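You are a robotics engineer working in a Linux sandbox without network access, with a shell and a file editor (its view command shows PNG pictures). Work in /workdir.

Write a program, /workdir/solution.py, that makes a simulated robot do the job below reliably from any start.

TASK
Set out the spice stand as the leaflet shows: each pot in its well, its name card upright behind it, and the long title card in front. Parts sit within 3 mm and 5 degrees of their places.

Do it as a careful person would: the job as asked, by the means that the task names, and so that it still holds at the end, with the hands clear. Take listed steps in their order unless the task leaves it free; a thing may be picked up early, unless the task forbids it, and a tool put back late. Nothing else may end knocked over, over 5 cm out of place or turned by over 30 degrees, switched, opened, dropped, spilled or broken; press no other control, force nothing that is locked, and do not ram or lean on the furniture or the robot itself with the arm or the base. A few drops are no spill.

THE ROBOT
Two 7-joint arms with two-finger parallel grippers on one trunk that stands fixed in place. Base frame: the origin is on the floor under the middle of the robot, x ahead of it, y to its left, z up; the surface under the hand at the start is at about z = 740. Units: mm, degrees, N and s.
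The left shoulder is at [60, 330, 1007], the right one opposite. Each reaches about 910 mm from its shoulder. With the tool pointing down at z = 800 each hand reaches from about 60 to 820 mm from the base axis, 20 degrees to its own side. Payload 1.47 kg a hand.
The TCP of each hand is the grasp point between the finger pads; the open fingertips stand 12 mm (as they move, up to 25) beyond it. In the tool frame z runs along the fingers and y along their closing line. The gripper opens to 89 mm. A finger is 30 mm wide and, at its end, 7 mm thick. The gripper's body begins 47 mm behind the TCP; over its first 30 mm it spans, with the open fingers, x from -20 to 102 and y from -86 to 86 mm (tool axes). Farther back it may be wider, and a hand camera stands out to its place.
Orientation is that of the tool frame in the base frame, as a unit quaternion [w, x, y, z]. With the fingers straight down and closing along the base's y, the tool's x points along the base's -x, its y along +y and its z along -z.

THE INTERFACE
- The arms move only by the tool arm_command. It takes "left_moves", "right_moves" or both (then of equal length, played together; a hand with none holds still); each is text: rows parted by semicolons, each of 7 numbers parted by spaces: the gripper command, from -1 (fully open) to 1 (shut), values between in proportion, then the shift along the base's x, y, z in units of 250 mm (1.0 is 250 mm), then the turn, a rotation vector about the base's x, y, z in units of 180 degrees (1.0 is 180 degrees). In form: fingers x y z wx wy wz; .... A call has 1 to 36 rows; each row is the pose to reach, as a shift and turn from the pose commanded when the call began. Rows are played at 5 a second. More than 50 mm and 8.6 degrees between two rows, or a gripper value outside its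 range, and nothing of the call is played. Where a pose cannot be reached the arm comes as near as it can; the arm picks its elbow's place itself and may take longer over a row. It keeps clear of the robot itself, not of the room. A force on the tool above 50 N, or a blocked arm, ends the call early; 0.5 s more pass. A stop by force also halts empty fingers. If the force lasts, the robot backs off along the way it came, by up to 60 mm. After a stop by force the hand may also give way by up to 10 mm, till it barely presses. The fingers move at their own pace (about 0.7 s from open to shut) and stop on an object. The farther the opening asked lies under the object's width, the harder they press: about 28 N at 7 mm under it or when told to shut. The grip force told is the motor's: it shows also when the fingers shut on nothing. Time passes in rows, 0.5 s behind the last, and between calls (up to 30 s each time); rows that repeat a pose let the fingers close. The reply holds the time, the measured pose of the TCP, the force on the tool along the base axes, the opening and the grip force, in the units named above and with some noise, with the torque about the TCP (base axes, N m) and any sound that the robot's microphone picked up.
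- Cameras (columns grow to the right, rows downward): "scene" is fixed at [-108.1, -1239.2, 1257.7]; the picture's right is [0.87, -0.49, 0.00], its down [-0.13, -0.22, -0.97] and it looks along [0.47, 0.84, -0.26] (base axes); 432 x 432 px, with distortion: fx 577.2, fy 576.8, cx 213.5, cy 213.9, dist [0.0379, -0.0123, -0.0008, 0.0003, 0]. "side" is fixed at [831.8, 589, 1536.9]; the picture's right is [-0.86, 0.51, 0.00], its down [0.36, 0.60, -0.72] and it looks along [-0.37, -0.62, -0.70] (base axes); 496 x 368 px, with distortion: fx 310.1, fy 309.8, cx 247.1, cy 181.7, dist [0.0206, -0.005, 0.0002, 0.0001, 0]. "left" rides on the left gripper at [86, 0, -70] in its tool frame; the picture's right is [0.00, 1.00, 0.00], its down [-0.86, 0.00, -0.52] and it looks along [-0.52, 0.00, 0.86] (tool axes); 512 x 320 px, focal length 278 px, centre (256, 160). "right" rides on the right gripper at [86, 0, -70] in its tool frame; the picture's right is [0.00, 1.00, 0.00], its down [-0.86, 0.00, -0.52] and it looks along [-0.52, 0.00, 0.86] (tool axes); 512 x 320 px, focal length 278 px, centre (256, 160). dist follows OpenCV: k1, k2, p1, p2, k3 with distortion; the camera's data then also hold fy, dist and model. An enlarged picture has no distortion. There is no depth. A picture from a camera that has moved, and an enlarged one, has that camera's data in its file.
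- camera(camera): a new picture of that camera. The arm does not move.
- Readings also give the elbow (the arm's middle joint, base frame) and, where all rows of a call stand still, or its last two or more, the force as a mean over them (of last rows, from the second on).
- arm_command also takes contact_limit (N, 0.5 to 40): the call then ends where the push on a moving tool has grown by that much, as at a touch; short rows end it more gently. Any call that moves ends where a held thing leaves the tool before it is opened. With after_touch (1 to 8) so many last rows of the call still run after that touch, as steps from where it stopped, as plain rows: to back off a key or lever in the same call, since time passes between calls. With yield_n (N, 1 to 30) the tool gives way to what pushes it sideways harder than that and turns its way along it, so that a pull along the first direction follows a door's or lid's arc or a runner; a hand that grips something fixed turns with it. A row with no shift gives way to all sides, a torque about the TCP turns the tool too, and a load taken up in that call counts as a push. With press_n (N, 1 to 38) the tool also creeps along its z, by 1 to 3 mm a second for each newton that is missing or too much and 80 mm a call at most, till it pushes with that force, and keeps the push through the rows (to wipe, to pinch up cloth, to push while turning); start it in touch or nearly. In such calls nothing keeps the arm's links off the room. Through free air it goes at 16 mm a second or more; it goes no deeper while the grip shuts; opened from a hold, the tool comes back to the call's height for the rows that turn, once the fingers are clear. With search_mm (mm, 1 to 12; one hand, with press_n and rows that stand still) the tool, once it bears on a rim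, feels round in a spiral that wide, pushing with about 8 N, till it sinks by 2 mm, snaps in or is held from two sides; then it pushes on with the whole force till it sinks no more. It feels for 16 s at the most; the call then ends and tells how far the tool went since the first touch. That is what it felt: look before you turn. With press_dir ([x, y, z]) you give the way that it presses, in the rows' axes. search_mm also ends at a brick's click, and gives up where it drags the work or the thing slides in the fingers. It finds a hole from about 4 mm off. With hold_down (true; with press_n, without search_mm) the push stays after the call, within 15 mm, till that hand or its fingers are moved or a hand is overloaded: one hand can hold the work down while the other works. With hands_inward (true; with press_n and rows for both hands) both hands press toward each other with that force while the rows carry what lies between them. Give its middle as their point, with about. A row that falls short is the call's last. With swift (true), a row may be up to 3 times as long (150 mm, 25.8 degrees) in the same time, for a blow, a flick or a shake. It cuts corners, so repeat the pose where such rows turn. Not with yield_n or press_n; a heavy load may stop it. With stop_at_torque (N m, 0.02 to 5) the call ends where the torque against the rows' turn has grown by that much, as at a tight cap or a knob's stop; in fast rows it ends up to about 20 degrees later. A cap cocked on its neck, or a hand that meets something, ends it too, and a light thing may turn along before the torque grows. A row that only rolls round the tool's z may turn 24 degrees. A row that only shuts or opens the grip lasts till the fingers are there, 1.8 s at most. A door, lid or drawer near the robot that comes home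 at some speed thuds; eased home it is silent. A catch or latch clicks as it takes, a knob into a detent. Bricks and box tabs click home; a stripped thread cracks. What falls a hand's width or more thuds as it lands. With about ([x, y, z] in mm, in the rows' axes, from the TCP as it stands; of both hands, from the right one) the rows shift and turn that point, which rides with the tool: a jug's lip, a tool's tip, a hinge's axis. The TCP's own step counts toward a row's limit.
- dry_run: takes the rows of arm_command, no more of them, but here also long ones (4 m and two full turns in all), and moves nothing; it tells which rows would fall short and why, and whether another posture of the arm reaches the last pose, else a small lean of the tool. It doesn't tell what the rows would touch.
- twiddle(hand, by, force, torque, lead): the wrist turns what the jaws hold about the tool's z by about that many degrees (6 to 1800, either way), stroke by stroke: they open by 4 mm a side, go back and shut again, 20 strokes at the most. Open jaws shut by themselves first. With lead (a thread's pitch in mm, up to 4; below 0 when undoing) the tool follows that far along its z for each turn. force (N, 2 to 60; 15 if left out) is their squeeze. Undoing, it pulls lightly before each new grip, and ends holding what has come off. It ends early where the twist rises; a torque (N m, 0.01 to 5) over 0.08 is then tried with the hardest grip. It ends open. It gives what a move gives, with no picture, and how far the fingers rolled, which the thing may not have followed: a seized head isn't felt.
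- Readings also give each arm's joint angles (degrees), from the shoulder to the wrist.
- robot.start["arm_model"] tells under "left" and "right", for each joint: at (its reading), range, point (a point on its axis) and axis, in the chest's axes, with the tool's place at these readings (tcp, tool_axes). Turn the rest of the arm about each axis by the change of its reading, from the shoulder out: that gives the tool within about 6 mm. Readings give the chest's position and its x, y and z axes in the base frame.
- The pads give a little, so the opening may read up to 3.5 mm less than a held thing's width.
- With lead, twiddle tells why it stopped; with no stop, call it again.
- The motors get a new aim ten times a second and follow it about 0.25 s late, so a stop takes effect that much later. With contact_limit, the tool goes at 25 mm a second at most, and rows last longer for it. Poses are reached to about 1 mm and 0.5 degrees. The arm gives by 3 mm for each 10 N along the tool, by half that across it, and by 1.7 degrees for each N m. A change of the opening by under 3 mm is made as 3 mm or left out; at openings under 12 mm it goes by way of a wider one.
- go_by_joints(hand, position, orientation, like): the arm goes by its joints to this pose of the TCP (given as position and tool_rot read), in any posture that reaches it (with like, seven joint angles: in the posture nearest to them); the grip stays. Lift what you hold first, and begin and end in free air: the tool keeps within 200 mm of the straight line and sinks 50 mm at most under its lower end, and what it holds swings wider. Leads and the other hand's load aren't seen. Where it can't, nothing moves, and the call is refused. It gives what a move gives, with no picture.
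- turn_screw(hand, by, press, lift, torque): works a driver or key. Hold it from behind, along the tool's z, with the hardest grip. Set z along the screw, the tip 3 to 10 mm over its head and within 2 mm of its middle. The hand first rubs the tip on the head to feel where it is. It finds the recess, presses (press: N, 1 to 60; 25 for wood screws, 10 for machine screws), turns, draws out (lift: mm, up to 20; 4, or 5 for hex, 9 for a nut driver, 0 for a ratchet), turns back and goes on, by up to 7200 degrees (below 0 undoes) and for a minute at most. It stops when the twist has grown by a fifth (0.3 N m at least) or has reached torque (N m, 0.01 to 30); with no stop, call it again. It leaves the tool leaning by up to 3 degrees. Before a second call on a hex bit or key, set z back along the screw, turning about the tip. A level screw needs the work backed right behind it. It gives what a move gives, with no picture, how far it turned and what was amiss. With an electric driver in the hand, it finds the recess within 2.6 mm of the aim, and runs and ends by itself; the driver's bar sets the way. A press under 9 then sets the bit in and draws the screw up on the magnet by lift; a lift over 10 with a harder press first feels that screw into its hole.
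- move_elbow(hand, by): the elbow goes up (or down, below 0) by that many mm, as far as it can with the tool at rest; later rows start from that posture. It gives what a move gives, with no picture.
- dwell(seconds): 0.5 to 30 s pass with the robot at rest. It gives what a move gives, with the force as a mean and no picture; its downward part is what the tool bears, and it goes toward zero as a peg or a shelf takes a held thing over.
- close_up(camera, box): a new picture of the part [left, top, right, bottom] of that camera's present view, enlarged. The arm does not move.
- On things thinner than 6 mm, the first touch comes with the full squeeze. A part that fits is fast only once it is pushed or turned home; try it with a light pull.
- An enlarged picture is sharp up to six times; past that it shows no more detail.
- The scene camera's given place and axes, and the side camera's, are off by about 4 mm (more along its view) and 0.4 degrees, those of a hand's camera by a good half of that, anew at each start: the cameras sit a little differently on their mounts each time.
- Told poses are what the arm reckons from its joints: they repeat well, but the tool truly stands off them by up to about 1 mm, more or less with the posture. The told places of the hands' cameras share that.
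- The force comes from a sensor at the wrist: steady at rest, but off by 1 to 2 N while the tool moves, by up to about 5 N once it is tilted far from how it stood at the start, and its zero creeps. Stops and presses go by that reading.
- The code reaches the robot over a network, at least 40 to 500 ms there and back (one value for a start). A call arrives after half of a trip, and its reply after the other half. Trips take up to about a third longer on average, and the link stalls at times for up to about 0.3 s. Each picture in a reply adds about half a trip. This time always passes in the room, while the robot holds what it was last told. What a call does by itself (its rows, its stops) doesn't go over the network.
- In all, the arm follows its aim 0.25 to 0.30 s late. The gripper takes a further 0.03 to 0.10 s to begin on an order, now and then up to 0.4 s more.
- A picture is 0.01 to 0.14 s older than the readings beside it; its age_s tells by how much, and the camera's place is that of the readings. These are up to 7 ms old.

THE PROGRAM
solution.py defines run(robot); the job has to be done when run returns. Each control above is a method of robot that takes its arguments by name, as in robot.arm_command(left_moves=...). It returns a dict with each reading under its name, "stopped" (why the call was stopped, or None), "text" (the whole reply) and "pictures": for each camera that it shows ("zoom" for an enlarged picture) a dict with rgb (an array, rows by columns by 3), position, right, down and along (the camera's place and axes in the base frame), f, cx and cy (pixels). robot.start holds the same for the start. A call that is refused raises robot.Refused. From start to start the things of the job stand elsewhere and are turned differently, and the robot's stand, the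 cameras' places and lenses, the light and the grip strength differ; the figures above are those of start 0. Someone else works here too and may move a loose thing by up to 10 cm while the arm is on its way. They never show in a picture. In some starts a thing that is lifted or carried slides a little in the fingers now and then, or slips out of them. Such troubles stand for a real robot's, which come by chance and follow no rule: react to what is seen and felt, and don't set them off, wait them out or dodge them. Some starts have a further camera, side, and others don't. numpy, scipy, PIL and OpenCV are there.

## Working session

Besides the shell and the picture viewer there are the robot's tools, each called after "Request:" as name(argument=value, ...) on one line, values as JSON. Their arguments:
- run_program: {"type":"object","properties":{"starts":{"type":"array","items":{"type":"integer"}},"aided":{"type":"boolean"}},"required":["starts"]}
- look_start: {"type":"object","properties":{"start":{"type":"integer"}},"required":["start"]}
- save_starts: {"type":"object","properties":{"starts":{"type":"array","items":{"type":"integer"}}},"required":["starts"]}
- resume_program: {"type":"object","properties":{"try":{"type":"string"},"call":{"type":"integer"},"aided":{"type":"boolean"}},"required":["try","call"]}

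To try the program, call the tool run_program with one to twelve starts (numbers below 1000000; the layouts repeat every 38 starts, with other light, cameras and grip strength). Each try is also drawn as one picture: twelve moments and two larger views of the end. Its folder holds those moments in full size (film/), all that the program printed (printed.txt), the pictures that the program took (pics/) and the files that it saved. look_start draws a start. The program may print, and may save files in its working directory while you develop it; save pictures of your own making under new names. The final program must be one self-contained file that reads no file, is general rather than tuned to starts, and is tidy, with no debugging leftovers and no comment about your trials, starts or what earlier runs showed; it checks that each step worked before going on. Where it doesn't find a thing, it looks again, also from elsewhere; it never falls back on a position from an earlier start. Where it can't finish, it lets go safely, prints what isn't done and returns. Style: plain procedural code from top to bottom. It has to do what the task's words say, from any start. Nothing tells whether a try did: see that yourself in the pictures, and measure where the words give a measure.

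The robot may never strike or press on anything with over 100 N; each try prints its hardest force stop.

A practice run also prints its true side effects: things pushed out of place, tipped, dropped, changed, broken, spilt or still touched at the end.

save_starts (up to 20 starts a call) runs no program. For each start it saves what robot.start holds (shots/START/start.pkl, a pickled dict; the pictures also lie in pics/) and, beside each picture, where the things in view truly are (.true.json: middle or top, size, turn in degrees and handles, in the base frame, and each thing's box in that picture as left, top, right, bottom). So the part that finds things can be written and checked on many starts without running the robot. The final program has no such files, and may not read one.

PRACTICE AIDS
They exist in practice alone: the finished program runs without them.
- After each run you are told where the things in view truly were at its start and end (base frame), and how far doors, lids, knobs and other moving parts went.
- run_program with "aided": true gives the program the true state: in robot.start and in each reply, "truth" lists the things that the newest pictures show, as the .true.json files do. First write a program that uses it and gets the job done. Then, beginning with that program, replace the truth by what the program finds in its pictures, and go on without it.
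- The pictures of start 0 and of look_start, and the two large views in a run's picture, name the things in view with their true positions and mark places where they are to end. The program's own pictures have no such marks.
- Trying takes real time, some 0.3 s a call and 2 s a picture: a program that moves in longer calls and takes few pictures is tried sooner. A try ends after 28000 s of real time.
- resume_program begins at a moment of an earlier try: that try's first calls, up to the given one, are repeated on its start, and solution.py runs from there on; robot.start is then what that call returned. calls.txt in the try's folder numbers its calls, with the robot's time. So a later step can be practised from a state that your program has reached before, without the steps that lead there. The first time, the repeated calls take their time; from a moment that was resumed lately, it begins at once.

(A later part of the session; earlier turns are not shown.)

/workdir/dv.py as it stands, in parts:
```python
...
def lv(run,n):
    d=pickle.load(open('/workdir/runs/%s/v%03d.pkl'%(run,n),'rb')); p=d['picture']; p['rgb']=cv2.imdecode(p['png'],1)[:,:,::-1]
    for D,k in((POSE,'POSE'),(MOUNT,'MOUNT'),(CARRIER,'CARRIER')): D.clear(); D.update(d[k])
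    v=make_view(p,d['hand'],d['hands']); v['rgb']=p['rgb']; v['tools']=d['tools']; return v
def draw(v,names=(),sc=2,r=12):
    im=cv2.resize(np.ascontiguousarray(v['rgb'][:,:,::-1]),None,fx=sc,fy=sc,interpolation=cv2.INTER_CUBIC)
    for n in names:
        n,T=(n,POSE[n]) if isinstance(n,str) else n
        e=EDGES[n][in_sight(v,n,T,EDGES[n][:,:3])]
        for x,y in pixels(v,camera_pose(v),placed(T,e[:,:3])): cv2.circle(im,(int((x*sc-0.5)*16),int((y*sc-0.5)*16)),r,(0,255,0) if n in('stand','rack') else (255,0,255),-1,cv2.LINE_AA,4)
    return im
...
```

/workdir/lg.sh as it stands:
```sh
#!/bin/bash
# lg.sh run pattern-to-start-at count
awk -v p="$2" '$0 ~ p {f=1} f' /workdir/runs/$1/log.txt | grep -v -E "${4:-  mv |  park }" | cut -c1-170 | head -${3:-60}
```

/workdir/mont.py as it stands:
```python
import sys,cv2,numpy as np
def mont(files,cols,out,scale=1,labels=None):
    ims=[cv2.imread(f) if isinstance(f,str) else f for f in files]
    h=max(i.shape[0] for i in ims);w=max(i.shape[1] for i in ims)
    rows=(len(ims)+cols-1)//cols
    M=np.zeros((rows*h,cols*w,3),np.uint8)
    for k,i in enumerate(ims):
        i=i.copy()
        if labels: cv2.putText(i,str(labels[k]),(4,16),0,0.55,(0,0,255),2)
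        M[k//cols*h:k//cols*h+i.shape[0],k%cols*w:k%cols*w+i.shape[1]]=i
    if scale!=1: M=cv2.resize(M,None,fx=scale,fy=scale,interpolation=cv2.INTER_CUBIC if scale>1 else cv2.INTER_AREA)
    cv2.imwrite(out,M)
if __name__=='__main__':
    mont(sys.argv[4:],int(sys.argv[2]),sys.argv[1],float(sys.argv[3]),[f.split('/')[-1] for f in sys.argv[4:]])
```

Request:
run_program(starts=[13,14,15,16,17,18,19,20,21,22,23,24], aided=true)

```text
start 13: the program ran to its end; ended at 879 s after 378 calls; force stops 0; side effects: none; picture: runs/061_start13/film.png
truly, at the start (base frame, mm): spice stand middle [616.0, 22.0, 768.0], turned -90.0 degrees; paprika pot middle [627.0, 224.0, 771.0], turned -85.0 degrees; paprika name card middle [714.0, -300.0, 785.0], turned -86.0 degrees; turmeric pot middle [541.0, 299.0, 771.0], turned -85.0 degrees; turmeric name card middle [703.0, -156.0, 785.0], turned -86.0 degrees; oregano pot middle [707.0, 230.0, 771.0], turned -85.0 degrees; oregano name card middle [624.0, -162.0, 785.0], turned -86.0 degrees; salt pot middle [620.0, 305.0, 771.0], turned -85.0 degrees; salt name card middle [634.0, -305.0, 785.0], turned -86.0 degrees; pepper pot middle [547.0, 217.0, 771.0], turned -85.0 degrees; pepper name card middle [709.0, -228.0, 785.0], turned -86.0 degrees; sumac pot middle [700.0, 312.0, 771.0], turned -85.0 degrees; sumac name card middle [629.0, -233.0, 785.0], turned -86.0 degrees; long title card middle [549.0, -239.0, 771.0], turned -86.0 degrees; blue lead middle [556.0, -660.0, 743.0]; yellow lead middle [556.0, -810.0, 743.0]
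truly, at the end (base frame, mm): spice stand middle [616.0, 22.0, 768.0], turned -90.0 degrees; paprika pot middle [573.0, 96.0, 776.0], turned -106.0 degrees; paprika name card middle [756.0, -270.0, 752.0], turned -86.0 degrees; turmeric pot middle [573.0, 22.0, 776.0], turned -110.0 degrees; turmeric name card middle [703.0, -156.0, 785.0], turned -86.0 degrees; oregano pot middle [572.0, -52.0, 776.0], turned -116.0 degrees; oregano name card middle [624.0, -162.0, 785.0], turned -86.0 degrees; salt pot middle [659.0, 96.0, 802.0], turned -106.0 degrees; salt name card middle [698.0, 96.0, 816.0], turned -90.0 degrees; pepper pot middle [658.0, 21.0, 802.0], turned -96.0 degrees; pepper name card middle [697.0, 21.0, 816.0], turned -90.0 degrees; sumac pot middle [657.0, -52.0, 802.0], turned -126.0 degrees; sumac name card middle [696.0, -53.0, 816.0], turned -90.0 degrees; long title card middle [549.0, -239.0, 771.0], turned -86.0 degrees; red lead middle [556.0, -510.0, 743.0]; red plug middle [665.0, -473.0, 747.0], turned -90.0 degrees
real 746 s [] straighten 0 ['Trouble: the pepper pot slipped out of the fingers.', 'Trouble: the sumac card was let fall.', 'Trouble: the sumac card slipped out of the fingers.', 'Trouble: the paprika card was let fall.', 'Trouble: there is no room to slide the paprika card.', 'Trouble: there is no room to slide the paprika card.', 'Trouble: there is no room to slide the paprika card.', 'Trouble: there is no room to slide the paprika card.', 'Not finished: the trouble does not go away.', 'Not in place: paprika card, turmeric card, oregano card, title card'] VERDICT ['paprika card [366. 144. -38.] tilt 109', 'turmeric card [178.  91.  -5.] tilt 0', 'oregano card [110.  12.  -5.] tilt 0', 'title card [261.  20.   6.] tilt 0'] worst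 395.1

start 14: the program ran to its end; ended at 846 s after 357 calls; force stops 0; side effects: none; picture: runs/061_start14/film.png
truly, at the start (base frame, mm): spice stand middle [653.0, -77.0, 768.0], turned -94.0 degrees; paprika pot middle [685.0, 127.0, 771.0], turned -93.0 degrees; paprika name card middle [746.0, -407.0, 785.0], turned -87.0 degrees; turmeric pot middle [610.0, 214.0, 771.0], turned -93.0 degrees; turmeric name card middle [739.0, -264.0, 785.0], turned -87.0 degrees; oregano pot middle [765.0, 123.0, 771.0], turned -93.0 degrees; oregano name card middle [659.0, -268.0, 785.0], turned -87.0 degrees; salt pot middle [690.0, 209.0, 771.0], turned -93.0 degrees; salt name card middle [666.0, -411.0, 785.0], turned -87.0 degrees; pepper pot middle [605.0, 132.0, 771.0], turned -93.0 degrees; pepper name card middle [742.0, -336.0, 785.0], turned -87.0 degrees; sumac pot middle [755.0, 195.0, 771.0], turned -107.0 degrees; sumac name card middle [662.0, -339.0, 785.0], turned -87.0 degrees; long title card middle [583.0, -343.0, 771.0], turned -87.0 degrees; red lead middle [606.0, -610.0, 743.0]; grey pot board middle [687.0, 168.0, 746.0], turned -93.0 degrees
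truly, at the end (base frame, mm): spice stand middle [614.0, -76.0, 768.0], turned -94.0 degrees; paprika pot middle [575.0, 0.0, 776.0], turned -106.0 degrees; paprika name card middle [615.0, -3.0, 790.0], turned -94.0 degrees; turmeric pot middle [571.0, -74.0, 776.0], turned -127.0 degrees; turmeric name card middle [610.0, -76.0, 790.0], turned -94.0 degrees; oregano pot middle [565.0, -147.0, 776.0], turned -103.0 degrees; oregano name card middle [605.0, -149.0, 790.0], turned -94.0 degrees; salt pot middle [660.0, -6.0, 802.0], turned -97.0 degrees; salt name card middle [699.0, -9.0, 816.0], turned -94.0 degrees; pepper pot middle [655.0, -79.0, 802.0], turned -117.0 degrees; pepper name card middle [694.0, -82.0, 816.0], turned -94.0 degrees; sumac pot middle [650.0, -153.0, 802.0], turned -172.0 degrees; sumac name card middle [689.0, -154.0, 816.0], turned 86.0 degrees; long title card middle [527.0, -70.0, 765.0], turned -94.0 degrees; red lead middle [606.0, -610.0, 743.0]; grey card board middle [662.0, -340.0, 752.0], turned -87.0 degrees
real 614 s [' []'] straighten 0 ['Trouble: the salt pot slipped out of the fingers.', 'Trouble: the pepper card was let fall.', 'Trouble: the sumac card was let fall.', 'The spice stand is set out.'] VERDICT ok worst 1.6

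start 15: the program ran to its end; ended at 707 s after 326 calls; force stops 0; side effects: none; picture: runs/061_start15/film.png
truly, at the start (base frame, mm): spice stand middle [646.0, -35.0, 768.0], turned -95.0 degrees; paprika pot middle [692.0, 182.0, 771.0], turned 1.0 degrees; paprika name card middle [760.0, -352.0, 785.0], turned -88.0 degrees; turmeric pot middle [600.0, 250.0, 771.0], turned -90.0 degrees; turmeric name card middle [756.0, -208.0, 785.0], turned -88.0 degrees; oregano pot middle [760.0, 168.0, 771.0], turned -90.0 degrees; oregano name card middle [676.0, -210.0, 785.0], turned -88.0 degrees; salt pot middle [680.0, 250.0, 771.0], turned -90.0 degrees; salt name card middle [680.0, -354.0, 785.0], turned -88.0 degrees; pepper pot middle [600.0, 168.0, 771.0], turned -90.0 degrees; pepper name card middle [758.0, -280.0, 785.0], turned -88.0 degrees; sumac pot middle [760.0, 250.0, 771.0], turned -90.0 degrees; sumac name card middle [678.0, -282.0, 785.0], turned -88.0 degrees; long title card middle [598.0, -284.0, 771.0], turned -88.0 degrees; grey pot board middle [680.0, 209.0, 746.0], turned -90.0 degrees; red lead middle [606.0, -560.0, 743.0]
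truly, at the end (base frame, mm): spice stand middle [610.0, -35.0, 768.0], turned -95.0 degrees; paprika pot middle [573.0, 42.0, 776.0], turned -8.0 degrees; paprika name card middle [613.0, 40.0, 790.0], turned -95.0 degrees; turmeric pot middle [567.0, -31.0, 776.0], turned -116.0 degrees; turmeric name card middle [606.0, -34.0, 790.0], turned -95.0 degrees; oregano pot middle [560.0, -105.0, 776.0], turned -95.0 degrees; oregano name card middle [599.0, -109.0, 790.0], turned -95.0 degrees; salt pot middle [659.0, 35.0, 802.0], turned -106.0 degrees; salt name card middle [697.0, 31.0, 816.0], turned -96.0 degrees; pepper pot middle [651.0, -40.0, 802.0], turned -115.0 degrees; pepper name card middle [691.0, -42.0, 816.0], turned -95.0 degrees; sumac pot middle [644.0, -112.0, 802.0], turned -146.0 degrees; sumac name card middle [684.0, -116.0, 816.0], turned -95.0 degrees; long title card middle [524.0, -27.0, 765.0], turned -95.0 degrees; red lead middle [606.0, -560.0, 743.0]; red plug middle [715.0, -522.0, 747.0], turned -90.0 degrees
real 504 s [' []'] straighten 0 ['Trouble: the salt card was let fall.', 'Trouble: the sumac card was let fall.', 'The spice stand is set out.'] VERDICT ok worst 1.6

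start 16: the program ran to its end; ended at 1954 s after 574 calls; force stops 0; side effects: none; picture: runs/061_start16/film.png
truly, at the start (base frame, mm): spice stand middle [600.0, 78.0, 768.0], turned -88.0 degrees; paprika pot middle [629.0, 263.0, 771.0], turned -90.0 degrees; paprika name card middle [708.0, -291.0, 785.0], turned -85.0 degrees; turmeric pot middle [549.0, 346.0, 771.0], turned -90.0 degrees; turmeric name card middle [695.0, -147.0, 785.0], turned -85.0 degrees; oregano pot middle [692.0, 283.0, 771.0], turned -87.0 degrees; oregano name card middle [615.0, -155.0, 785.0], turned -85.0 degrees; salt pot middle [629.0, 345.0, 771.0], turned -90.0 degrees; salt name card middle [628.0, -298.0, 785.0], turned -85.0 degrees; pepper pot middle [549.0, 264.0, 771.0], turned -90.0 degrees; pepper name card middle [701.0, -219.0, 785.0], turned -85.0 degrees; sumac pot middle [709.0, 345.0, 771.0], turned -90.0 degrees; sumac name card middle [621.0, -226.0, 785.0], turned -85.0 degrees; long title card middle [542.0, -234.0, 771.0], turned -85.0 degrees; blue lead middle [556.0, -610.0, 743.0]; yellow lead middle [556.0, -760.0, 743.0]
truly, at the end (base frame, mm): spice stand middle [584.0, 76.0, 768.0], turned -88.0 degrees; paprika pot middle [629.0, 263.0, 771.0], turned -90.0 degrees; paprika name card middle [708.0, -292.0, 785.0], turned -85.0 degrees; turmeric pot middle [549.0, 346.0, 771.0], turned -90.0 degrees; turmeric name card middle [695.0, -147.0, 785.0], turned -85.0 degrees; oregano pot middle [692.0, 283.0, 771.0], turned -87.0 degrees; oregano name card middle [615.0, -155.0, 785.0], turned -85.0 degrees; salt pot middle [623.0, 151.0, 802.0], turned -109.0 degrees; salt name card middle [663.0, 152.0, 816.0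], turned -88.0 degrees; pepper pot middle [625.0, 76.0, 802.0], turned -109.0 degrees; pepper name card middle [702.0, -223.0, 790.0], turned -85.0 degrees; sumac pot middle [627.0, 3.0, 802.0], turned -119.0 degrees; sumac name card middle [621.0, -226.0, 785.0], turned -85.0 degrees; long title card middle [542.0, -234.0, 771.0], turned -85.0 degrees; red lead middle [556.0, -460.0, 743.0]; red plug middle [665.0, -498.0, 747.0], turned -90.0 degrees
real 1580 s [] straighten 0 ['Trouble: the pepper card was let fall.', 'Trouble: the pepper card was not found.', 'Trouble: the pepper card was not found.', 'Trouble: the pepper card was not found.', 'Trouble: the pepper card was not found.', 'Not finished: the trouble does not go away.', 'Not in place: pepper card, sumac card, paprika pot, turmeric pot, oregano pot, paprika car'] VERDICT ['pepper card [303.  26. -26.] tilt 15', 'sumac card [229. -55. -31.] tilt 0', 'paprika pot [-111.   94.   -5.] tilt 0', 'turmeric pot [-271.   17.   -5.] tilt 0', 'oregano pot [-277.  158.   -5.] tilt 0', 'paprika card [446. 115.  -5.] tilt 0', 'turmeric card [227. 107.  -5.] tilt 0', 'oregano card [158.  27.  -5.] tilt 0', 'title card [308.  34.   6.] tilt 0'] worst 460.7

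start 17: the program ran to its end; ended at 816 s after 353 calls; force stops 0; side effects: none; picture: runs/061_start17/film.png
truly, at the start (base frame, mm): spice stand middle [686.0, -15.0, 768.0], turned 4.0 degrees; paprika pot middle [661.0, 172.0, 771.0], turned -101.0 degrees; paprika name card middle [777.0, -367.0, 785.0], turned -87.0 degrees; turmeric pot middle [599.0, 268.0, 771.0], turned -101.0 degrees; turmeric name card middle [768.0, -223.0, 785.0], turned -87.0 degrees; oregano pot middle [740.0, 157.0, 771.0], turned -101.0 degrees; oregano name card middle [688.0, -228.0, 785.0], turned -87.0 degrees; salt pot middle [677.0, 253.0, 771.0], turned -101.0 degrees; salt name card middle [697.0, -372.0, 785.0], turned -87.0 degrees; pepper pot middle [593.0, 200.0, 771.0], turned 7.0 degrees; pepper name card middle [773.0, -295.0, 785.0], turned -87.0 degrees; sumac pot middle [756.0, 237.0, 771.0], turned -101.0 degrees; sumac name card middle [693.0, -300.0, 785.0], turned -87.0 degrees; long title card middle [613.0, -305.0, 771.0], turned -87.0 degrees; red lead middle [606.0, -560.0, 743.0]; blue lead middle [606.0, -710.0, 743.0]
truly, at the end (base frame, mm): spice stand middle [651.0, -21.0, 768.0], turned 2.0 degrees; paprika pot middle [578.0, -67.0, 776.0], turned -130.0 degrees; paprika name card middle [577.0, -28.0, 790.0], turned 2.0 degrees; turmeric pot middle [651.0, -64.0, 776.0], turned -131.0 degrees; turmeric name card middle [650.0, -26.0, 790.0], turned 2.0 degrees; oregano pot middle [725.0, -61.0, 776.0], turned -141.0 degrees; oregano name card middle [724.0, -22.0, 790.0], turned 2.0 degrees; salt pot middle [575.0, 16.0, 802.0], turned -128.0 degrees; salt name card middle [572.0, 56.0, 816.0], turned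 2.0 degrees; pepper pot middle [648.0, 20.0, 802.0], turned -9.0 degrees; pepper name card middle [646.0, 59.0, 816.0], turned 2.0 degrees; sumac pot middle [722.0, 23.0, 802.0], turned -106.0 degrees; sumac name card middle [720.0, 62.0, 816.0], turned 2.0 degrees; long title card middle [653.0, -108.0, 765.0], turned 2.0 degrees; red lead middle [606.0, -560.0, 743.0]; red plug middle [715.0, -523.0, 747.0], turned -90.0 degrees
real 595 s [' []'] straighten 0 ['Trouble: the sumac card was let fall.', 'Trouble: the turmeric card was let fall.', 'The spice stand is set out.'] VERDICT ok worst 2.6

start 18: the program ran to its end; ended at 684 s after 327 calls; force stops 0; side effects: none; picture: runs/061_start18/film.png
truly, at the start (base frame, mm): spice stand middle [619.0, 10.0, 768.0], turned -97.0 degrees; paprika pot middle [642.0, 218.0, 771.0], turned -89.0 degrees; paprika name card middle [706.0, -333.0, 785.0], turned -87.0 degrees; turmeric pot middle [552.0, 285.0, 771.0], turned -40.0 degrees; turmeric name card middle [698.0, -190.0, 785.0], turned -87.0 degrees; oregano pot middle [722.0, 220.0, 771.0], turned -89.0 degrees; oregano name card middle [618.0, -194.0, 785.0], turned -87.0 degrees; salt pot middle [640.0, 300.0, 771.0], turned -89.0 degrees; salt name card middle [626.0, -338.0, 785.0], turned -87.0 degrees; pepper pot middle [562.0, 216.0, 771.0], turned -89.0 degrees; pepper name card middle [702.0, -261.0, 785.0], turned -87.0 degrees; sumac pot middle [720.0, 302.0, 771.0], turned -89.0 degrees; sumac name card middle [622.0, -266.0, 785.0], turned -87.0 degrees; long title card middle [542.0, -270.0, 771.0], turned -87.0 degrees; grey pot board middle [641.0, 259.0, 746.0], turned -89.0 degrees; grey card board middle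 [622.0, -266.0, 752.0], turned -87.0 degrees
truly, at the end (base frame, mm): spice stand middle [619.0, 10.0, 768.0], turned -97.0 degrees; paprika pot middle [585.0, 88.0, 776.0], turned -107.0 degrees; paprika name card middle [625.0, 85.0, 790.0], turned -98.0 degrees; turmeric pot middle [577.0, 15.0, 776.0], turned -67.0 degrees; turmeric name card middle [615.0, 11.0, 790.0], turned -97.0 degrees; oregano pot middle [567.0, -58.0, 776.0], turned -119.0 degrees; oregano name card middle [606.0, -63.0, 790.0], turned -97.0 degrees; salt pot middle [669.0, 79.0, 802.0], turned -116.0 degrees; salt name card middle [708.0, 74.0, 816.0], turned -97.0 degrees; pepper pot middle [660.0, 4.0, 802.0], turned -107.0 degrees; pepper name card middle [699.0, 1.0, 816.0], turned -97.0 degrees; sumac pot middle [651.0, -68.0, 802.0], turned -137.0 degrees; sumac name card middle [690.0, -73.0, 816.0], turned -97.0 degrees; long title card middle [533.0, 21.0, 765.0], turned -97.0 degrees; red lead middle [556.0, -510.0, 743.0]; red plug middle [665.0, -473.0, 747.0], turned -90.0 degrees
real 519 s [' []'] straighten 0 ['Trouble: the paprika card was let fall.', 'Trouble: the title card was let fall.', 'The spice stand is set out.'] VERDICT ok worst 1.4

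start 19: the program ran to its end; ended at 617 s after 290 calls; force stops 0; side effects: none; picture: runs/061_start19/film.png
truly, at the start (base frame, mm): spice stand middle [609.0, 111.0, 768.0], turned -94.0 degrees; paprika pot middle [622.0, 310.0, 771.0], turned -100.0 degrees; paprika name card middle [710.0, -249.0, 785.0], turned -93.0 degrees; turmeric pot middle [558.0, 405.0, 771.0], turned -100.0 degrees; turmeric name card middle [716.0, -105.0, 785.0], turned -93.0 degrees; oregano pot middle [685.0, 287.0, 771.0], turned -9.0 degrees; oregano name card middle [637.0, -102.0, 785.0], turned -93.0 degrees; salt pot middle [637.0, 391.0, 771.0], turned -100.0 degrees; salt name card middle [630.0, -246.0, 785.0], turned -93.0 degrees; pepper pot middle [544.0, 324.0, 771.0], turned -100.0 degrees; pepper name card middle [713.0, -177.0, 785.0], turned -93.0 degrees; sumac pot middle [716.0, 377.0, 771.0], turned -100.0 degrees; sumac name card middle [633.0, -174.0, 785.0], turned -93.0 degrees; long title card middle [553.0, -170.0, 771.0], turned -93.0 degrees; blue lead middle [556.0, -560.0, 743.0]; red lead middle [556.0, -410.0, 743.0]
truly, at the end (base frame, mm): spice stand middle [574.0, 110.0, 768.0], turned -94.0 degrees; paprika pot middle [537.0, 186.0, 776.0], turned -78.0 degrees; paprika name card middle [754.0, -242.0, 752.0], turned -92.0 degrees; turmeric pot middle [532.0, 112.0, 776.0], turned -134.0 degrees; turmeric name card middle [716.0, -105.0, 785.0], turned -93.0 degrees; oregano pot middle [526.0, 39.0, 776.0], turned -24.0 degrees; oregano name card middle [637.0, -102.0, 785.0], turned -93.0 degrees; salt pot middle [622.0, 180.0, 802.0], turned -115.0 degrees; salt name card middle [661.0, 177.0,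 816.0], turned -94.0 degrees; pepper pot middle [616.0, 106.0, 802.0], turned -125.0 degrees; pepper name card middle [656.0, 103.0, 816.0], turned -94.0 degrees; sumac pot middle [611.0, 32.0, 802.0], turned -136.0 degrees; sumac name card middle [649.0, 30.0, 816.0], turned -94.0 degrees; long title card middle [553.0, -170.0, 771.0], turned -93.0 degrees; red lead middle [556.0, -410.0, 743.0]; blue lead middle [556.0, -560.0, 743.0]
real 540 s [] straighten 0 ['Trouble: the pepper card was let fall.', 'Trouble: the paprika card was let fall.', 'Trouble: there is no room to slide the paprika card.', 'Trouble: there is no room to slide the paprika card.', 'Trouble: there is no room to slide the paprika card.', 'Trouble: there is no room to slide the paprika card.', 'Not finished: the trouble does not go away.', 'Not in place: paprika card, turmeric card, oregano card, title card'] VERDICT ['paprika card [413. 208. -38.] tilt 109', 'turmeric card [205. 161.  -5.] tilt 0', 'oregano card [133.  82.  -5.] tilt 0', 'title card [281.  86.   6.] tilt 0'] worst 463.7

start 20: the program ran to its end; ended at 594 s after 291 calls; force stops 0; side effects: none; picture: runs/061_start20/film.png
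truly, at the start (base frame, mm): spice stand middle [686.0, 74.0, 768.0], turned 87.0 degrees; paprika pot middle [666.0, 278.0, 771.0], turned -84.0 degrees; paprika name card middle [766.0, -290.0, 785.0], turned -83.0 degrees; turmeric pot middle [577.0, 351.0, 771.0], turned -84.0 degrees; turmeric name card middle [748.0, -147.0, 785.0], turned -83.0 degrees; oregano pot middle [745.0, 287.0, 771.0], turned -84.0 degrees; oregano name card middle [668.0, -157.0, 785.0], turned -83.0 degrees; salt pot middle [664.0, 347.0, 771.0], turned -151.0 degrees; salt name card middle [686.0, -300.0, 785.0], turned -83.0 degrees; pepper pot middle [586.0, 269.0, 771.0], turned -84.0 degrees; pepper name card middle [757.0, -218.0, 785.0], turned -83.0 degrees; sumac pot middle [736.0, 368.0, 771.0], turned -84.0 degrees; sumac name card middle [677.0, -229.0, 785.0], turned -83.0 degrees; long title card middle [598.0, -239.0, 771.0], turned -83.0 degrees; blue lead middle [606.0, -610.0, 743.0]; grey pot board middle [661.0, 319.0, 746.0], turned -84.0 degrees
truly, at the end (base frame, mm): spice stand middle [569.0, 79.0, 768.0], turned 86.0 degrees; paprika pot middle [606.0, 2.0, 776.0], turned -108.0 degrees; paprika name card middle [569.0, 5.0, 790.0], turned 86.0 degrees; turmeric pot middle [612.0, 77.0, 776.0], turned -108.0 degrees; turmeric name card middle [793.0, -141.0, 751.0], turned -83.0 degrees; oregano pot middle [617.0, 149.0, 776.0], turned -98.0 degrees; oregano name card middle [668.0, -157.0, 785.0], turned -83.0 degrees; salt pot middle [522.0, 8.0, 802.0], turned -80.0 degrees; salt name card middle [483.0, 11.0, 816.0], turned 86.0 degrees; pepper pot middle [526.0, 81.0, 802.0], turned -108.0 degrees; pepper name card middle [488.0, 84.0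, 816.0], turned 86.0 degrees; sumac pot middle [532.0, 155.0, 802.0], turned -108.0 degrees; sumac name card middle [493.0, 158.0, 816.0], turned 86.0 degrees; long title card middle [598.0, -239.0, 771.0], turned -83.0 degrees; red lead middle [606.0, -460.0, 743.0]; blue lead middle [606.0, -610.0, 743.0]
real 545 s [] straighten 0 ['Trouble: the turmeric card was let fall.', 'Trouble: there is no room to slide the turmeric card.', 'Trouble: there is no room to slide the turmeric card.', 'Trouble: there is no room to slide the turmeric card.', 'Trouble: there is no room to slide the turmeric card.', 'Not finished: the trouble does not go away.', 'Not in place: turmeric card, oregano card, title card'] VERDICT ['turmeric card [-204. -235.  -39.] tilt 108', 'oregano card [-303. -111.   -5.] tilt 0', 'title card [-315.   36.    6.] tilt 0'] worst 322.4

start 21: the program ran to its end; ended at 700 s after 344 calls; force stops 0; side effects: none; picture: runs/061_start21/film.png
truly, at the start (base frame, mm): spice stand middle [667.0, 71.0, 768.0], turned -87.0 degrees; paprika pot middle [693.0, 276.0, 771.0], turned -91.0 degrees; paprika name card middle [753.0, -259.0, 785.0], turned -88.0 degrees; turmeric pot middle [615.0, 360.0, 771.0], turned -91.0 degrees; turmeric name card middle [747.0, -115.0, 785.0], turned -88.0 degrees; oregano pot middle [773.0, 275.0, 771.0], turned -91.0 degrees; oregano name card middle [667.0, -118.0, 785.0], turned -88.0 degrees; salt pot middle [695.0, 358.0, 771.0], turned -91.0 degrees; salt name card middle [673.0, -262.0, 785.0], turned -88.0 degrees; pepper pot middle [595.0, 287.0, 771.0], turned 94.0 degrees; pepper name card middle [750.0, -187.0, 785.0], turned -88.0 degrees; sumac pot middle [775.0, 357.0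, 771.0], turned -91.0 degrees; sumac name card middle [670.0, -190.0, 785.0], turned -88.0 degrees; long title card middle [590.0, -193.0, 771.0], turned -88.0 degrees; blue lead middle [606.0, -610.0, 743.0]; yellow lead middle [606.0, -760.0, 743.0]
truly, at the end (base frame, mm): spice stand middle [565.0, 89.0, 768.0], turned -84.0 degrees; paprika pot middle [514.0, 158.0, 776.0], turned -125.0 degrees; paprika name card middle [553.0, 162.0, 790.0], turned -84.0 degrees; turmeric pot middle [523.0, 84.0, 776.0], turned -125.0 degrees; turmeric name card middle [561.0, 88.0, 790.0], turned -84.0 degrees; oregano pot middle [531.0, 11.0, 776.0], turned -105.0 degrees; oregano name card middle [569.0, 15.0, 790.0], turned -84.0 degrees; salt pot middle [599.0, 168.0, 802.0], turned -105.0 degrees; salt name card middle [638.0, 172.0, 816.0], turned -84.0 degrees; pepper pot middle [607.0, 93.0, 802.0], turned 80.0 degrees; pepper name card middle [646.0, 98.0, 816.0], turned -84.0 degrees; sumac pot middle [615.0, 20.0, 802.0], turned -115.0 degrees; sumac name card middle [654.0, 24.0, 816.0], turned 96.0 degrees; long title card middle [479.0, 80.0, 765.0], turned -84.0 degrees; red lead middle [606.0, -460.0, 743.0]; blue lead middle [606.0, -610.0, 743.0]
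real 556 s [" ['pepper card']"] straighten 0 ['Trouble: the stand is not where it was.', 'Trouble: the sumac card was let fall.', 'Trouble: the title card was let fall.', 'The spice stand is set out.'] VERDICT ok worst 1.0

start 22: the program ran to its end; ended at 923 s after 393 calls; force stops 0; side effects: none; picture: runs/061_start22/film.png
truly, at the start (base frame, mm): spice stand middle [626.0, 109.0, 768.0], turned -88.0 degrees; paprika pot middle [624.0, 326.0, 771.0], turned -102.0 degrees; paprika name card middle [719.0, -206.0, 785.0], turned -87.0 degrees; turmeric pot middle [563.0, 423.0, 771.0], turned -102.0 degrees; turmeric name card middle [713.0, -62.0, 785.0], turned -87.0 degrees; oregano pot middle [702.0, 309.0, 771.0], turned -102.0 degrees; oregano name card middle [633.0, -65.0, 785.0], turned -87.0 degrees; salt pot middle [657.0, 397.0, 771.0], turned 159.0 degrees; salt name card middle [639.0, -209.0, 785.0], turned -87.0 degrees; pepper pot middle [546.0, 342.0, 771.0], turned -102.0 degrees; pepper name card middle [716.0, -134.0, 785.0], turned -87.0 degrees; sumac pot middle [719.0, 389.0, 771.0], turned -102.0 degrees; sumac name card middle [636.0, -137.0, 785.0], turned -87.0 degrees; long title card middle [556.0, -141.0, 771.0], turned -87.0 degrees; grey pot board middle [632.0, 366.0, 746.0], turned -102.0 degrees; grey card board middle [636.0, -137.0, 752.0], turned -87.0 degrees
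truly, at the end (base frame, mm): spice stand middle [592.0, 104.0, 768.0], turned -89.0 degrees; paprika pot middle [548.0, 177.0, 776.0], turned -121.0 degrees; paprika name card middle [590.0, 178.0, 790.0], turned -89.0 degrees; turmeric pot middle [549.0, 103.0, 776.0], turned -141.0 degrees; turmeric name card middle [589.0, 104.0, 790.0], turned -90.0 degrees; oregano pot middle [550.0, 30.0, 776.0], turned -112.0 degrees; oregano name card middle [589.0, 30.0, 790.0], turned -89.0 degrees; salt pot middle [633.0, 178.0, 802.0], turned 169.0 degrees; salt name card middle [672.0, 180.0, 816.0], turned -90.0 degrees; pepper pot middle [635.0, 104.0, 802.0], turned -121.0 degrees; pepper name card middle [673.0, 105.0, 816.0], turned -89.0 degrees; sumac pot middle [635.0, 31.0, 802.0], turned -131.0 degrees; sumac name card middle [674.0, 31.0, 816.0], turned -89.0 degrees; long title card middle [505.0, 103.0, 765.0], turned -89.0 degrees; red lead middle [556.0, -410.0, 743.0]; blue lead middle [556.0, -560.0, 743.0]
real 709 s [" ['pepper card']"] straighten 0 ['Trouble: the paprika card was let fall.', 'Trouble: the turmeric card was let fall.', 'The spice stand is set out.'] VERDICT ['paprika card [-0.  3.  0.] tilt 3'] worst 3.3

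start 23: the program ran to its end; ended at 1095 s after 446 calls; force stops 0; side effects: none; picture: runs/061_start23/film.png
truly, at the start (base frame, mm): spice stand middle [670.0, -40.0, 768.0], turned -89.0 degrees; paprika pot middle [673.0, 170.0, 771.0], turned -94.0 degrees; paprika name card middle [763.0, -371.0, 785.0], turned -81.0 degrees; turmeric pot middle [599.0, 257.0, 771.0], turned -94.0 degrees; turmeric name card middle [740.0, -229.0, 785.0], turned -81.0 degrees; oregano pot middle [753.0, 165.0, 771.0], turned -94.0 degrees; oregano name card middle [661.0, -242.0, 785.0], turned -81.0 degrees; salt pot middle [678.0, 252.0, 771.0], turned -94.0 degrees; salt name card middle [684.0, -384.0, 785.0], turned -81.0 degrees; pepper pot middle [605.0, 155.0, 771.0], turned 109.0 degrees; pepper name card middle [752.0, -300.0, 785.0], turned -81.0 degrees; sumac pot middle [758.0, 247.0, 771.0], turned -94.0 degrees; sumac name card middle [673.0, -313.0, 785.0], turned -81.0 degrees; long title card middle [594.0, -325.0, 771.0], turned -81.0 degrees; red lead middle [606.0, -560.0, 743.0]; blue lead middle [606.0, -710.0, 743.0]
truly, at the end (base frame, mm): spice stand middle [634.0, -36.0, 768.0], turned -89.0 degrees; paprika pot middle [588.0, 37.0, 776.0], turned -102.0 degrees; paprika name card middle [627.0, 37.0, 790.0], turned -88.0 degrees; turmeric pot middle [590.0, -37.0, 776.0], turned -122.0 degrees; turmeric name card middle [629.0, -36.0, 790.0], turned -88.0 degrees; oregano pot middle [592.0, -110.0, 776.0], turned -85.0 degrees; oregano name card middle [631.0, -109.0, 790.0], turned -89.0 degrees; salt pot middle [673.0, 38.0, 802.0], turned -111.0 degrees; salt name card middle [712.0, 39.0, 816.0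], turned 92.0 degrees; pepper pot middle [674.0, -35.0, 802.0], turned 92.0 degrees; pepper name card middle [714.0, -34.0, 816.0], turned -89.0 degrees; sumac pot middle [677.0, -108.0, 802.0], turned -144.0 degrees; sumac name card middle [716.0, -107.0, 816.0], turned -89.0 degrees; long title card middle [546.0, -39.0, 765.0], turned -89.0 degrees; red lead middle [606.0, -560.0, 743.0]; red plug middle [715.0, -523.0, 747.0], turned -90.0 degrees
real 853 s [' []'] straighten 0 ['Trouble: the salt card was let fall.', 'Trouble: the title card was let fall.', 'The spice stand is set out.'] VERDICT ok worst 2.0

start 24: the program ran to its end; ended at 819 s after 378 calls; force stops 0; side effects: none; picture: runs/061_start24/film.png
truly, at the start (base frame, mm): spice stand middle [616.0, 3.0, 768.0], turned -92.0 degrees; paprika pot middle [608.0, 225.0, 771.0], turned -106.0 degrees; paprika name card middle [700.0, -344.0, 785.0], turned -87.0 degrees; turmeric pot middle [553.0, 325.0, 771.0], turned -106.0 degrees; turmeric name card middle [693.0, -200.0, 785.0], turned -87.0 degrees; oregano pot middle [685.0, 204.0, 771.0], turned -106.0 degrees; oregano name card middle [613.0, -204.0, 785.0], turned -87.0 degrees; salt pot middle [630.0, 304.0, 771.0], turned -106.0 degrees; salt name card middle [620.0, -348.0, 785.0], turned -87.0 degrees; pepper pot middle [542.0, 234.0, 771.0], turned -91.0 degrees; pepper name card middle [697.0, -272.0, 785.0], turned -87.0 degrees; sumac pot middle [707.0, 283.0, 771.0], turned -106.0 degrees; sumac name card middle [617.0, -276.0, 785.0], turned -87.0 degrees; long title card middle [537.0, -280.0, 771.0], turned -87.0 degrees; blue lead middle [556.0, -660.0, 743.0]; grey pot board middle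 [619.0, 265.0, 746.0], turned -106.0 degrees
truly, at the end (base frame, mm): spice stand middle [616.0, 3.0, 768.0], turned -92.0 degrees; paprika pot middle [575.0, 78.0, 776.0], turned -128.0 degrees; paprika name card middle [614.0, 77.0, 790.0], turned -92.0 degrees; turmeric pot middle [574.0, 4.0, 776.0], turned -137.0 degrees; turmeric name card middle [613.0, 3.0, 790.0], turned -92.0 degrees; oregano pot middle [571.0, -70.0, 776.0], turned -140.0 degrees; oregano name card middle [611.0, -71.0, 790.0], turned -92.0 degrees; salt pot middle [661.0, 76.0, 802.0], turned -126.0 degrees; salt name card middle [699.0, 75.0, 816.0], turned -92.0 degrees; pepper pot middle [659.0, 2.0, 802.0], turned -95.0 degrees; pepper name card middle [697.0, 0.0, 816.0], turned -92.0 degrees; sumac pot middle [656.0, -72.0, 802.0], turned -168.0 degrees; sumac name card middle [695.0, -73.0, 816.0], turned -92.0 degrees; long title card middle [530.0, 5.0, 765.0], turned -92.0 degrees; red lead middle [556.0, -510.0, 743.0]; red plug middle [665.0, -473.0, 747.0], turned -90.0 degrees
real 670 s [' []'] straighten 0 ['Trouble: the sumac card was let fall.', 'Trouble: the paprika card was let fall.', 'The spice stand is set out.'] VERDICT ok worst 1.6
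```

```bash
cd /workdir && for s in 13 19 20; do grep TUMBLED runs/061_start$s/log.txt | tail -2; done; ./lg.sh 061_start16 "DROP pepper" 24; ./lg.sh 061_start22 "DROP paprika" 60 | grep -v "fit v" | head -40; grep "SITS.*paprika card" runs/061_start22/log.txt
```

```text
 867.2 TUMBLED v84 paprika card [ 755. -270.  752.] tilt 107 top 4 q 0.91 True TRUE [756.0, -270.0, 752.0] 109
 872.4 TUMBLED v85 paprika card [ 757. -271.  751.] tilt 108 top 4 q 0.97 True TRUE [756.0, -270.0, 752.0] 109
 603.7 TUMBLED v63 paprika card [ 755. -242.  751.] tilt 109 top -1 q 0.93 True TRUE [754.0, -242.0, 752.0] 109
 609.5 TUMBLED v64 paprika card [ 754. -243.  751.] tilt 108 top -1 q 0.97 True TRUE [754.0, -242.0, 752.0] 109
 579.1 TUMBLED v64 turmeric card [ 794. -142.  750.] tilt 107 top 7 q 0.94 True TRUE [793.0, -141.0, 751.0] 108
 586.5 TUMBLED v65 turmeric card [ 793. -142.  751.] tilt 108 top 7 q 0.96 True TRUE [793.0, -141.0, 751.0] 108
 238.4 DROP pepper card [ 701. -217.  847.]
right joints allow a turn about the tool's z of: [290.0, -100.0]
chest position: [0.0, -0.1, 1007.0]
chest axes: [[1.0, 0.0, 0.0], [0.0, 1.0, 0.0], [0.0, 0.0, 1.0]]
heard: thud
 239.9 LANDED TRUE [702.0, -223.0, 790.0] 15
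Trouble: the pepper card was let fall.
 239.9 REGROUP None lost {'pepper card': array([ 701., -217.,  847.])}  right joints allow a turn about the tool's z of: [290.0, -100.0] 
 249.3   fit v28 stand [584.1  75.4 740.    0.    0.  -88.4] q 0.91
 249.3 PULL [0. 0. 0.]
 249.3 PART pepper card
 257.9   fit v29 rack [ 621.3 -225.9  740.     0.     0.   -84.7] q 0.81
 261.3   fit v30 pepper card [665.1  77.7 783.    0.    0.  -88.4] q 0.00
 261.3   fit v30 pepper card [ 701.  -217.9  751.8    5.1   -4.5  -84.6] q 0.31
 261.3   fit v30 pepper card [ 627.4 -298.2  752.     4.4   -3.9  -84.5] q 0.45
 261.3 TUMBLED v30 pepper card [ 716. -233.  776.] tilt 9 top -121 q 0.89 True TRUE [702.0, -223.0, 790.0] 15
 267.1   fit v31 pepper card [665.1  77.7 783.    0.    0.  -88.4] q 0.00
 267.1   fit v31 pepper card [ 701.1 -218.3  752.1    0.9   -0.5  -84.7] q 0.50
 267.1   fit v31 pepper card [ 628.4 -297.7  752.    -4.3    3.9  -84.6] q 0.08
 267.1 TUMBLED v31 pepper card [ 695. -210.  811.] tilt 80 top -73 q 0.20 True TRUE [702.0, -223.0, 790.0] 15
 279.8   fit v32 pepper card [665.1  77.7 783.    0.    0.  -88.4] q 0.00
 279.8   fit v32 pepper card [ 701.1 -219.3  752.1   -5.3    4.9  -84.5] q 0.25
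 279.8   fit v32 pepper card [ 628.  -297.6  752.     0.     0.   -84.7] q 0.00
 279.8 TUMBLED v32 pepper card [ 703. -222.  789.] tilt 14 top -82 q 0.85 True TRUE [702.0, -223.0, 790.0] 15
 413.7 DROP paprika card [ 710. -179.  851.]
right joints allow a turn about the tool's z of: [280.0, -100.0]
chest position: [0.1, -0.1, 1007.0]
chest axes: [[1.0, 0.0, 0.0], [0.0, 1.0, 0.0], [0.0, 0.0, 1.0]]
heard: thud
 415.2 LANDED TRUE [673.0, -181.0, 760.0] 78
Trouble: the paprika card was let fall.
 415.2 REGROUP None lost {'paprika card': array([ 710., -179.,  851.])}  right joints allow a turn about the tool's z of: [280.0, -100.0] 
 427.2 PULL [0. 0. 0.]
 427.2 PART paprika card
 438.5 TUMBLED v44 paprika card [ 673. -181.  761.] tilt 81 top -177 q 0.81 True TRUE [673.0, -181.0, 760.0] 78
 443.9 TUMBLED v45 paprika card [ 673. -182.  759.] tilt 78 top -176 q 0.94 True TRUE [673.0, -181.0, 760.0] 78
 462.9   lower short -0.2
 472.0 EDGE 197.4
 472.0 SLIDE paprika card op 56 [ 673. -182.  774.] turn 4 to [ 670. -278.  774.]
 482.4   lower short 4.5
 496.3 TUMBLED v46 paprika card [ 676. -273.  739.] tilt 91 top -176 q 0.85 True TRUE [675.0, -271.0, 741.0] 90
 502.7 TUMBLED v47 paprika card [ 677. -272.  739.] tilt 90 top -177 q 0.85 True TRUE [675.0, -271.0, 741.0] 90
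 502.7 SLIDE paprika card op 72 [ 677. -272.  758.] turn 0 to [ 366. -285.  758.]
 520.9   lower short 4.8
 536.0 TUMBLED v48 paprika card [ 365. -285.  740.] tilt 89 top -177 q 0.97 True TRUE [366.0, -284.0, 741.0] 90
 540.7 TUMBLED v49 paprika card [ 366. -286.  740.] tilt 90 top -177 q 0.96 True TRUE [366.0, -284.0, 741.0] 90
 540.7 SLIDE paprika card op 56 [ 365. -285.  762.] turn 10 to [ 324. -595.  762.]
 558.6   lower short 4.4
 722.9 SITS v58 paprika card unseen [ 0.  0.  0.  0.  0. -0.] TRUE tilt 3
 738.3 SITS v59 paprika card right [-0.3  0.3 -0.2 -0.8 -0.  -0. ] TRUE tilt 3
 913.6 SITS v76 paprika card right [ 0.3  0.1 -0.  -0.9  0.2 -0. ] TRUE tilt 3
```

```bash
cd /workdir && grep TUMBLED runs/061_start16/log.txt | head -20; python3 - <<'EOF'
from dv import *
ims=[draw(lv(r,n),[],1) for r,n in (("061_start13",84),("061_start13",85),("061_start20",65),("061_start16",30),("061_start16",31),("061_start16",32),("061_start16",33),("061_start22",59),("061_start22",76))]
mont(ims,3,'/workdir/v/a.png',1,list(range(9)))
EOF
./lg.sh 061_start22 "RECOVERED paprika" 30 "  park "
```

```text
 261.3 TUMBLED v30 pepper card [ 716. -233.  776.] tilt 9 top -121 q 0.89 True TRUE [702.0, -223.0, 790.0] 15
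 267.1 TUMBLED v31 pepper card [ 695. -210.  811.] tilt 80 top -73 q 0.20 True TRUE [702.0, -223.0, 790.0] 15
 279.8 TUMBLED v32 pepper card [ 703. -222.  789.] tilt 14 top -82 q 0.85 True TRUE [702.0, -223.0, 790.0] 15
 286.7 TUMBLED v33 pepper card [ 564. -199.  794.] tilt 131 top -133 q 0.29 True TRUE [702.0, -223.0, 790.0] 15
 297.6 TUMBLED v34 pepper card [ 691. -196.  814.] tilt 99 top 91 q 0.19 True TRUE [702.0, -223.0, 790.0] 15
 309.9 TUMBLED v35 pepper card [ 701. -224.  791.] tilt 11 top -76 q 0.44 True TRUE [702.0, -223.0, 790.0] 15
 323.9 TUMBLED v36 pepper card [ 714. -224.  770.] tilt 113 top -22 q 0.64 True TRUE [702.0, -223.0, 790.0] 15
 332.0 TUMBLED v37 pepper card [ 698. -219.  801.] tilt 9 top -91 q 0.27 True TRUE [702.0, -223.0, 790.0] 15
 344.3 TUMBLED v38 pepper card [ 726. -226.  762.] tilt 57 top 177 q 0.33 True TRUE [702.0, -223.0, 790.0] 15
 349.8 TUMBLED v39 pepper card [ 570. -180.  801.] tilt 136 top 175 q 0.32 True TRUE [702.0, -223.0, 790.0] 15
 362.6 TUMBLED v40 pepper card [ 663. -195.  837.] tilt 37 top -160 q 0.34 True TRUE [702.0, -223.0, 790.0] 15
 369.4 TUMBLED v41 pepper card [ 708. -220.  777.] tilt 121 top -3 q 0.63 True TRUE [702.0, -223.0, 790.0] 15
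 383.1 TUMBLED v42 pepper card [ 700. -234.  795.] tilt 51 top 101 q 0.41 True TRUE [702.0, -223.0, 790.0] 15
 396.2 TUMBLED v43 pepper card [ 701. -221.  797.] tilt 10 top -98 q 0.27 True TRUE [702.0, -223.0, 790.0] 15
 403.1 TUMBLED v44 pepper card [ 574. -240.  790.] tilt 78 top -75 q 0.14 True TRUE [702.0, -223.0, 790.0] 15
 419.7 TUMBLED v45 pepper card [811.  50. 766.] tilt 98 top 64 q 0.33 True TRUE [702.0, -223.0, 790.0] 15
 433.8 TUMBLED v46 pepper card [830. 155. 752.] tilt 94 top -102 q 0.48 True TRUE [702.0, -223.0, 790.0] 15
 439.4 TUMBLED v47 pepper card [678. 199. 803.] tilt 127 top 119 q 0.17 True TRUE [702.0, -223.0, 790.0] 15
 444.0 TUMBLED v48 pepper card [626.  54. 853.] tilt 70 top -115 q 0.21 True TRUE [702.0, -223.0, 790.0] 15
 449.7 TUMBLED v49 pepper card [832.  64. 756.] tilt 82 top 79 q 0.14 True TRUE [702.0, -223.0, 790.0] 15
 692.2 RECOVERED paprika card right
 701.5   mv l [476. 271. 958.] e [-0.2  0.2  0.3] 0.2 sl 380 roll 320 w 88.8 F [ 0. -0.  0.] j [-17 -25  18]  
 707.9   mv r [588. 154. 871.] e [ 0.1 -0.   0. ] 0.2 sl 78 roll 236 w 2.5 F [ 0. -0.  1.] j [20 45 24]  
 709.4   mv r [588. 154. 867.] e [ 0.1 -0.   0.3] 0.2 sl 79 roll 236 w 2.5 F [ 0. -0.  1.] j [20 45 24]  
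 709.4   fit v56 stand [592.1 104.  740.    0.    0.  -89.4] q 0.90
 709.4   fit v57 stand [592.7 104.4 740.3  -0.1   0.1 -89.5] q 0.90
 709.4 HELD paprika card [ 0.44  0.01 -2.93  0.    0.31  0.  ]
 711.5   mv r [588. 155. 853.] e [-0.2  0.5 -0. ] 0.2 sl 78 roll 237 w 2.5 F [ 0. -0.  1.] j [20 47 24]  
 714.3   mv r [588. 155. 835.] e [-0.1  0.4 -0.1] 0.2 sl 79 roll 237 w 2.5 F [ 0. -0.  1.] j [20 48 24]  
 714.3   lower short 0.1
 715.8   mv r [588. 155. 835.] e [0. 0. 0.] 0.0 sl 79 roll 237 w 12.9 F [ 0. -0.  1.] j [20 48 24]  
 718.1   mv r [588. 155. 835.] e [ 0.1  0.1 -0.2] 0.0 sl 79 roll 237 w 3.9 F [ 0. -0.  1.] j [20 48 24]  
 719.6   mv r [588. 155. 835.] e [0. 0. 0.] 0.0 sl 79 roll 237 w 12.9 F [ 0. -0.  1.] j [20 48 24]  
 721.0   mv r [588. 154. 862.] e [-0.6  0.3  0.1] 0.0 sl 77 roll 236 w 12.9 F [ 0. -0.  1.] j [20 46 24]  
 722.9   mv r [588. 154. 902.] e [-0.3 -0.1  0.4] 0.0 sl 73 roll 235 w 12.9 F [ 0. -0.  1.] j [20 43 24]  
 722.9   fit v58 stand [592.  104.2 740.    0.    0.  -89.4] q 0.90
 722.9   fit v58 paprika card [586.8 179.3 757.1  -4.8   4.1 -89.3] q 0.42
 722.9 SITS v58 paprika card unseen [ 0.  0.  0.  0.  0. -0.] TRUE tilt 3
 724.8   mv r [588. 154. 956.] e [ 0.2 -0.  -0.8] 0.1 sl 62 roll 233 w 12.9 F [ 0. -0.  1.] j [20 40 24]  
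 738.3   mv l [581. 176. 928.] e [-0.3 -0.  -0.1] 0.3 sl 173 roll 37 w 88.8 F [ 0.  0. -0.] j [ 0 14 20]  
 738.3   fit v59 stand [593.2 104.  740.    0.    0.  -89.6] q 0.92
 738.3   fit v59 paprika card [588.9 178.3 756.8  -0.7   0.7 -89.6] q 0.71
 738.3 SITS v59 paprika card right [-0.3  0.3 -0.2 -0.8 -0.  -0. ] TRUE tilt 3
 738.3 PART turmeric card
 741.4   mv l [443. 116. 958.] e [ 0.1 -0.2  0.1] 0.2 sl 373 roll 31 w 88.8 F [0. 0. 0.] j [  2 -25  31]  
 746.3   mv r [712. -64. 887.] e [-0.2  0.4 -0.1] 0.2 sl 23 roll 252 w 12.9 F [ 0. -0.  1.] j [12 53 14]  
 746.3   fit v60 rack [ 635.  -136.7  740.     0.     0.   -87.4] q 0.85
 746.3   fit v60 turmeric card [711.6 -60.4 752.1  -0.1  -0.2 -87.4] q 0.87
 748.1   mv r [711. -63. 855.] e [-0.  -0.4  0. ] 0.1 sl 27 roll 252 w 12.9 F [ 0. -0.  0.] j [12 54 14]  
 750.9   mv r [712. -63. 817.] e [ 0.1  0.2 -0.1] 0.1 sl 31 roll 253 w 12.9 F [ 0. -0.  1.] j [12 56 14]  
```

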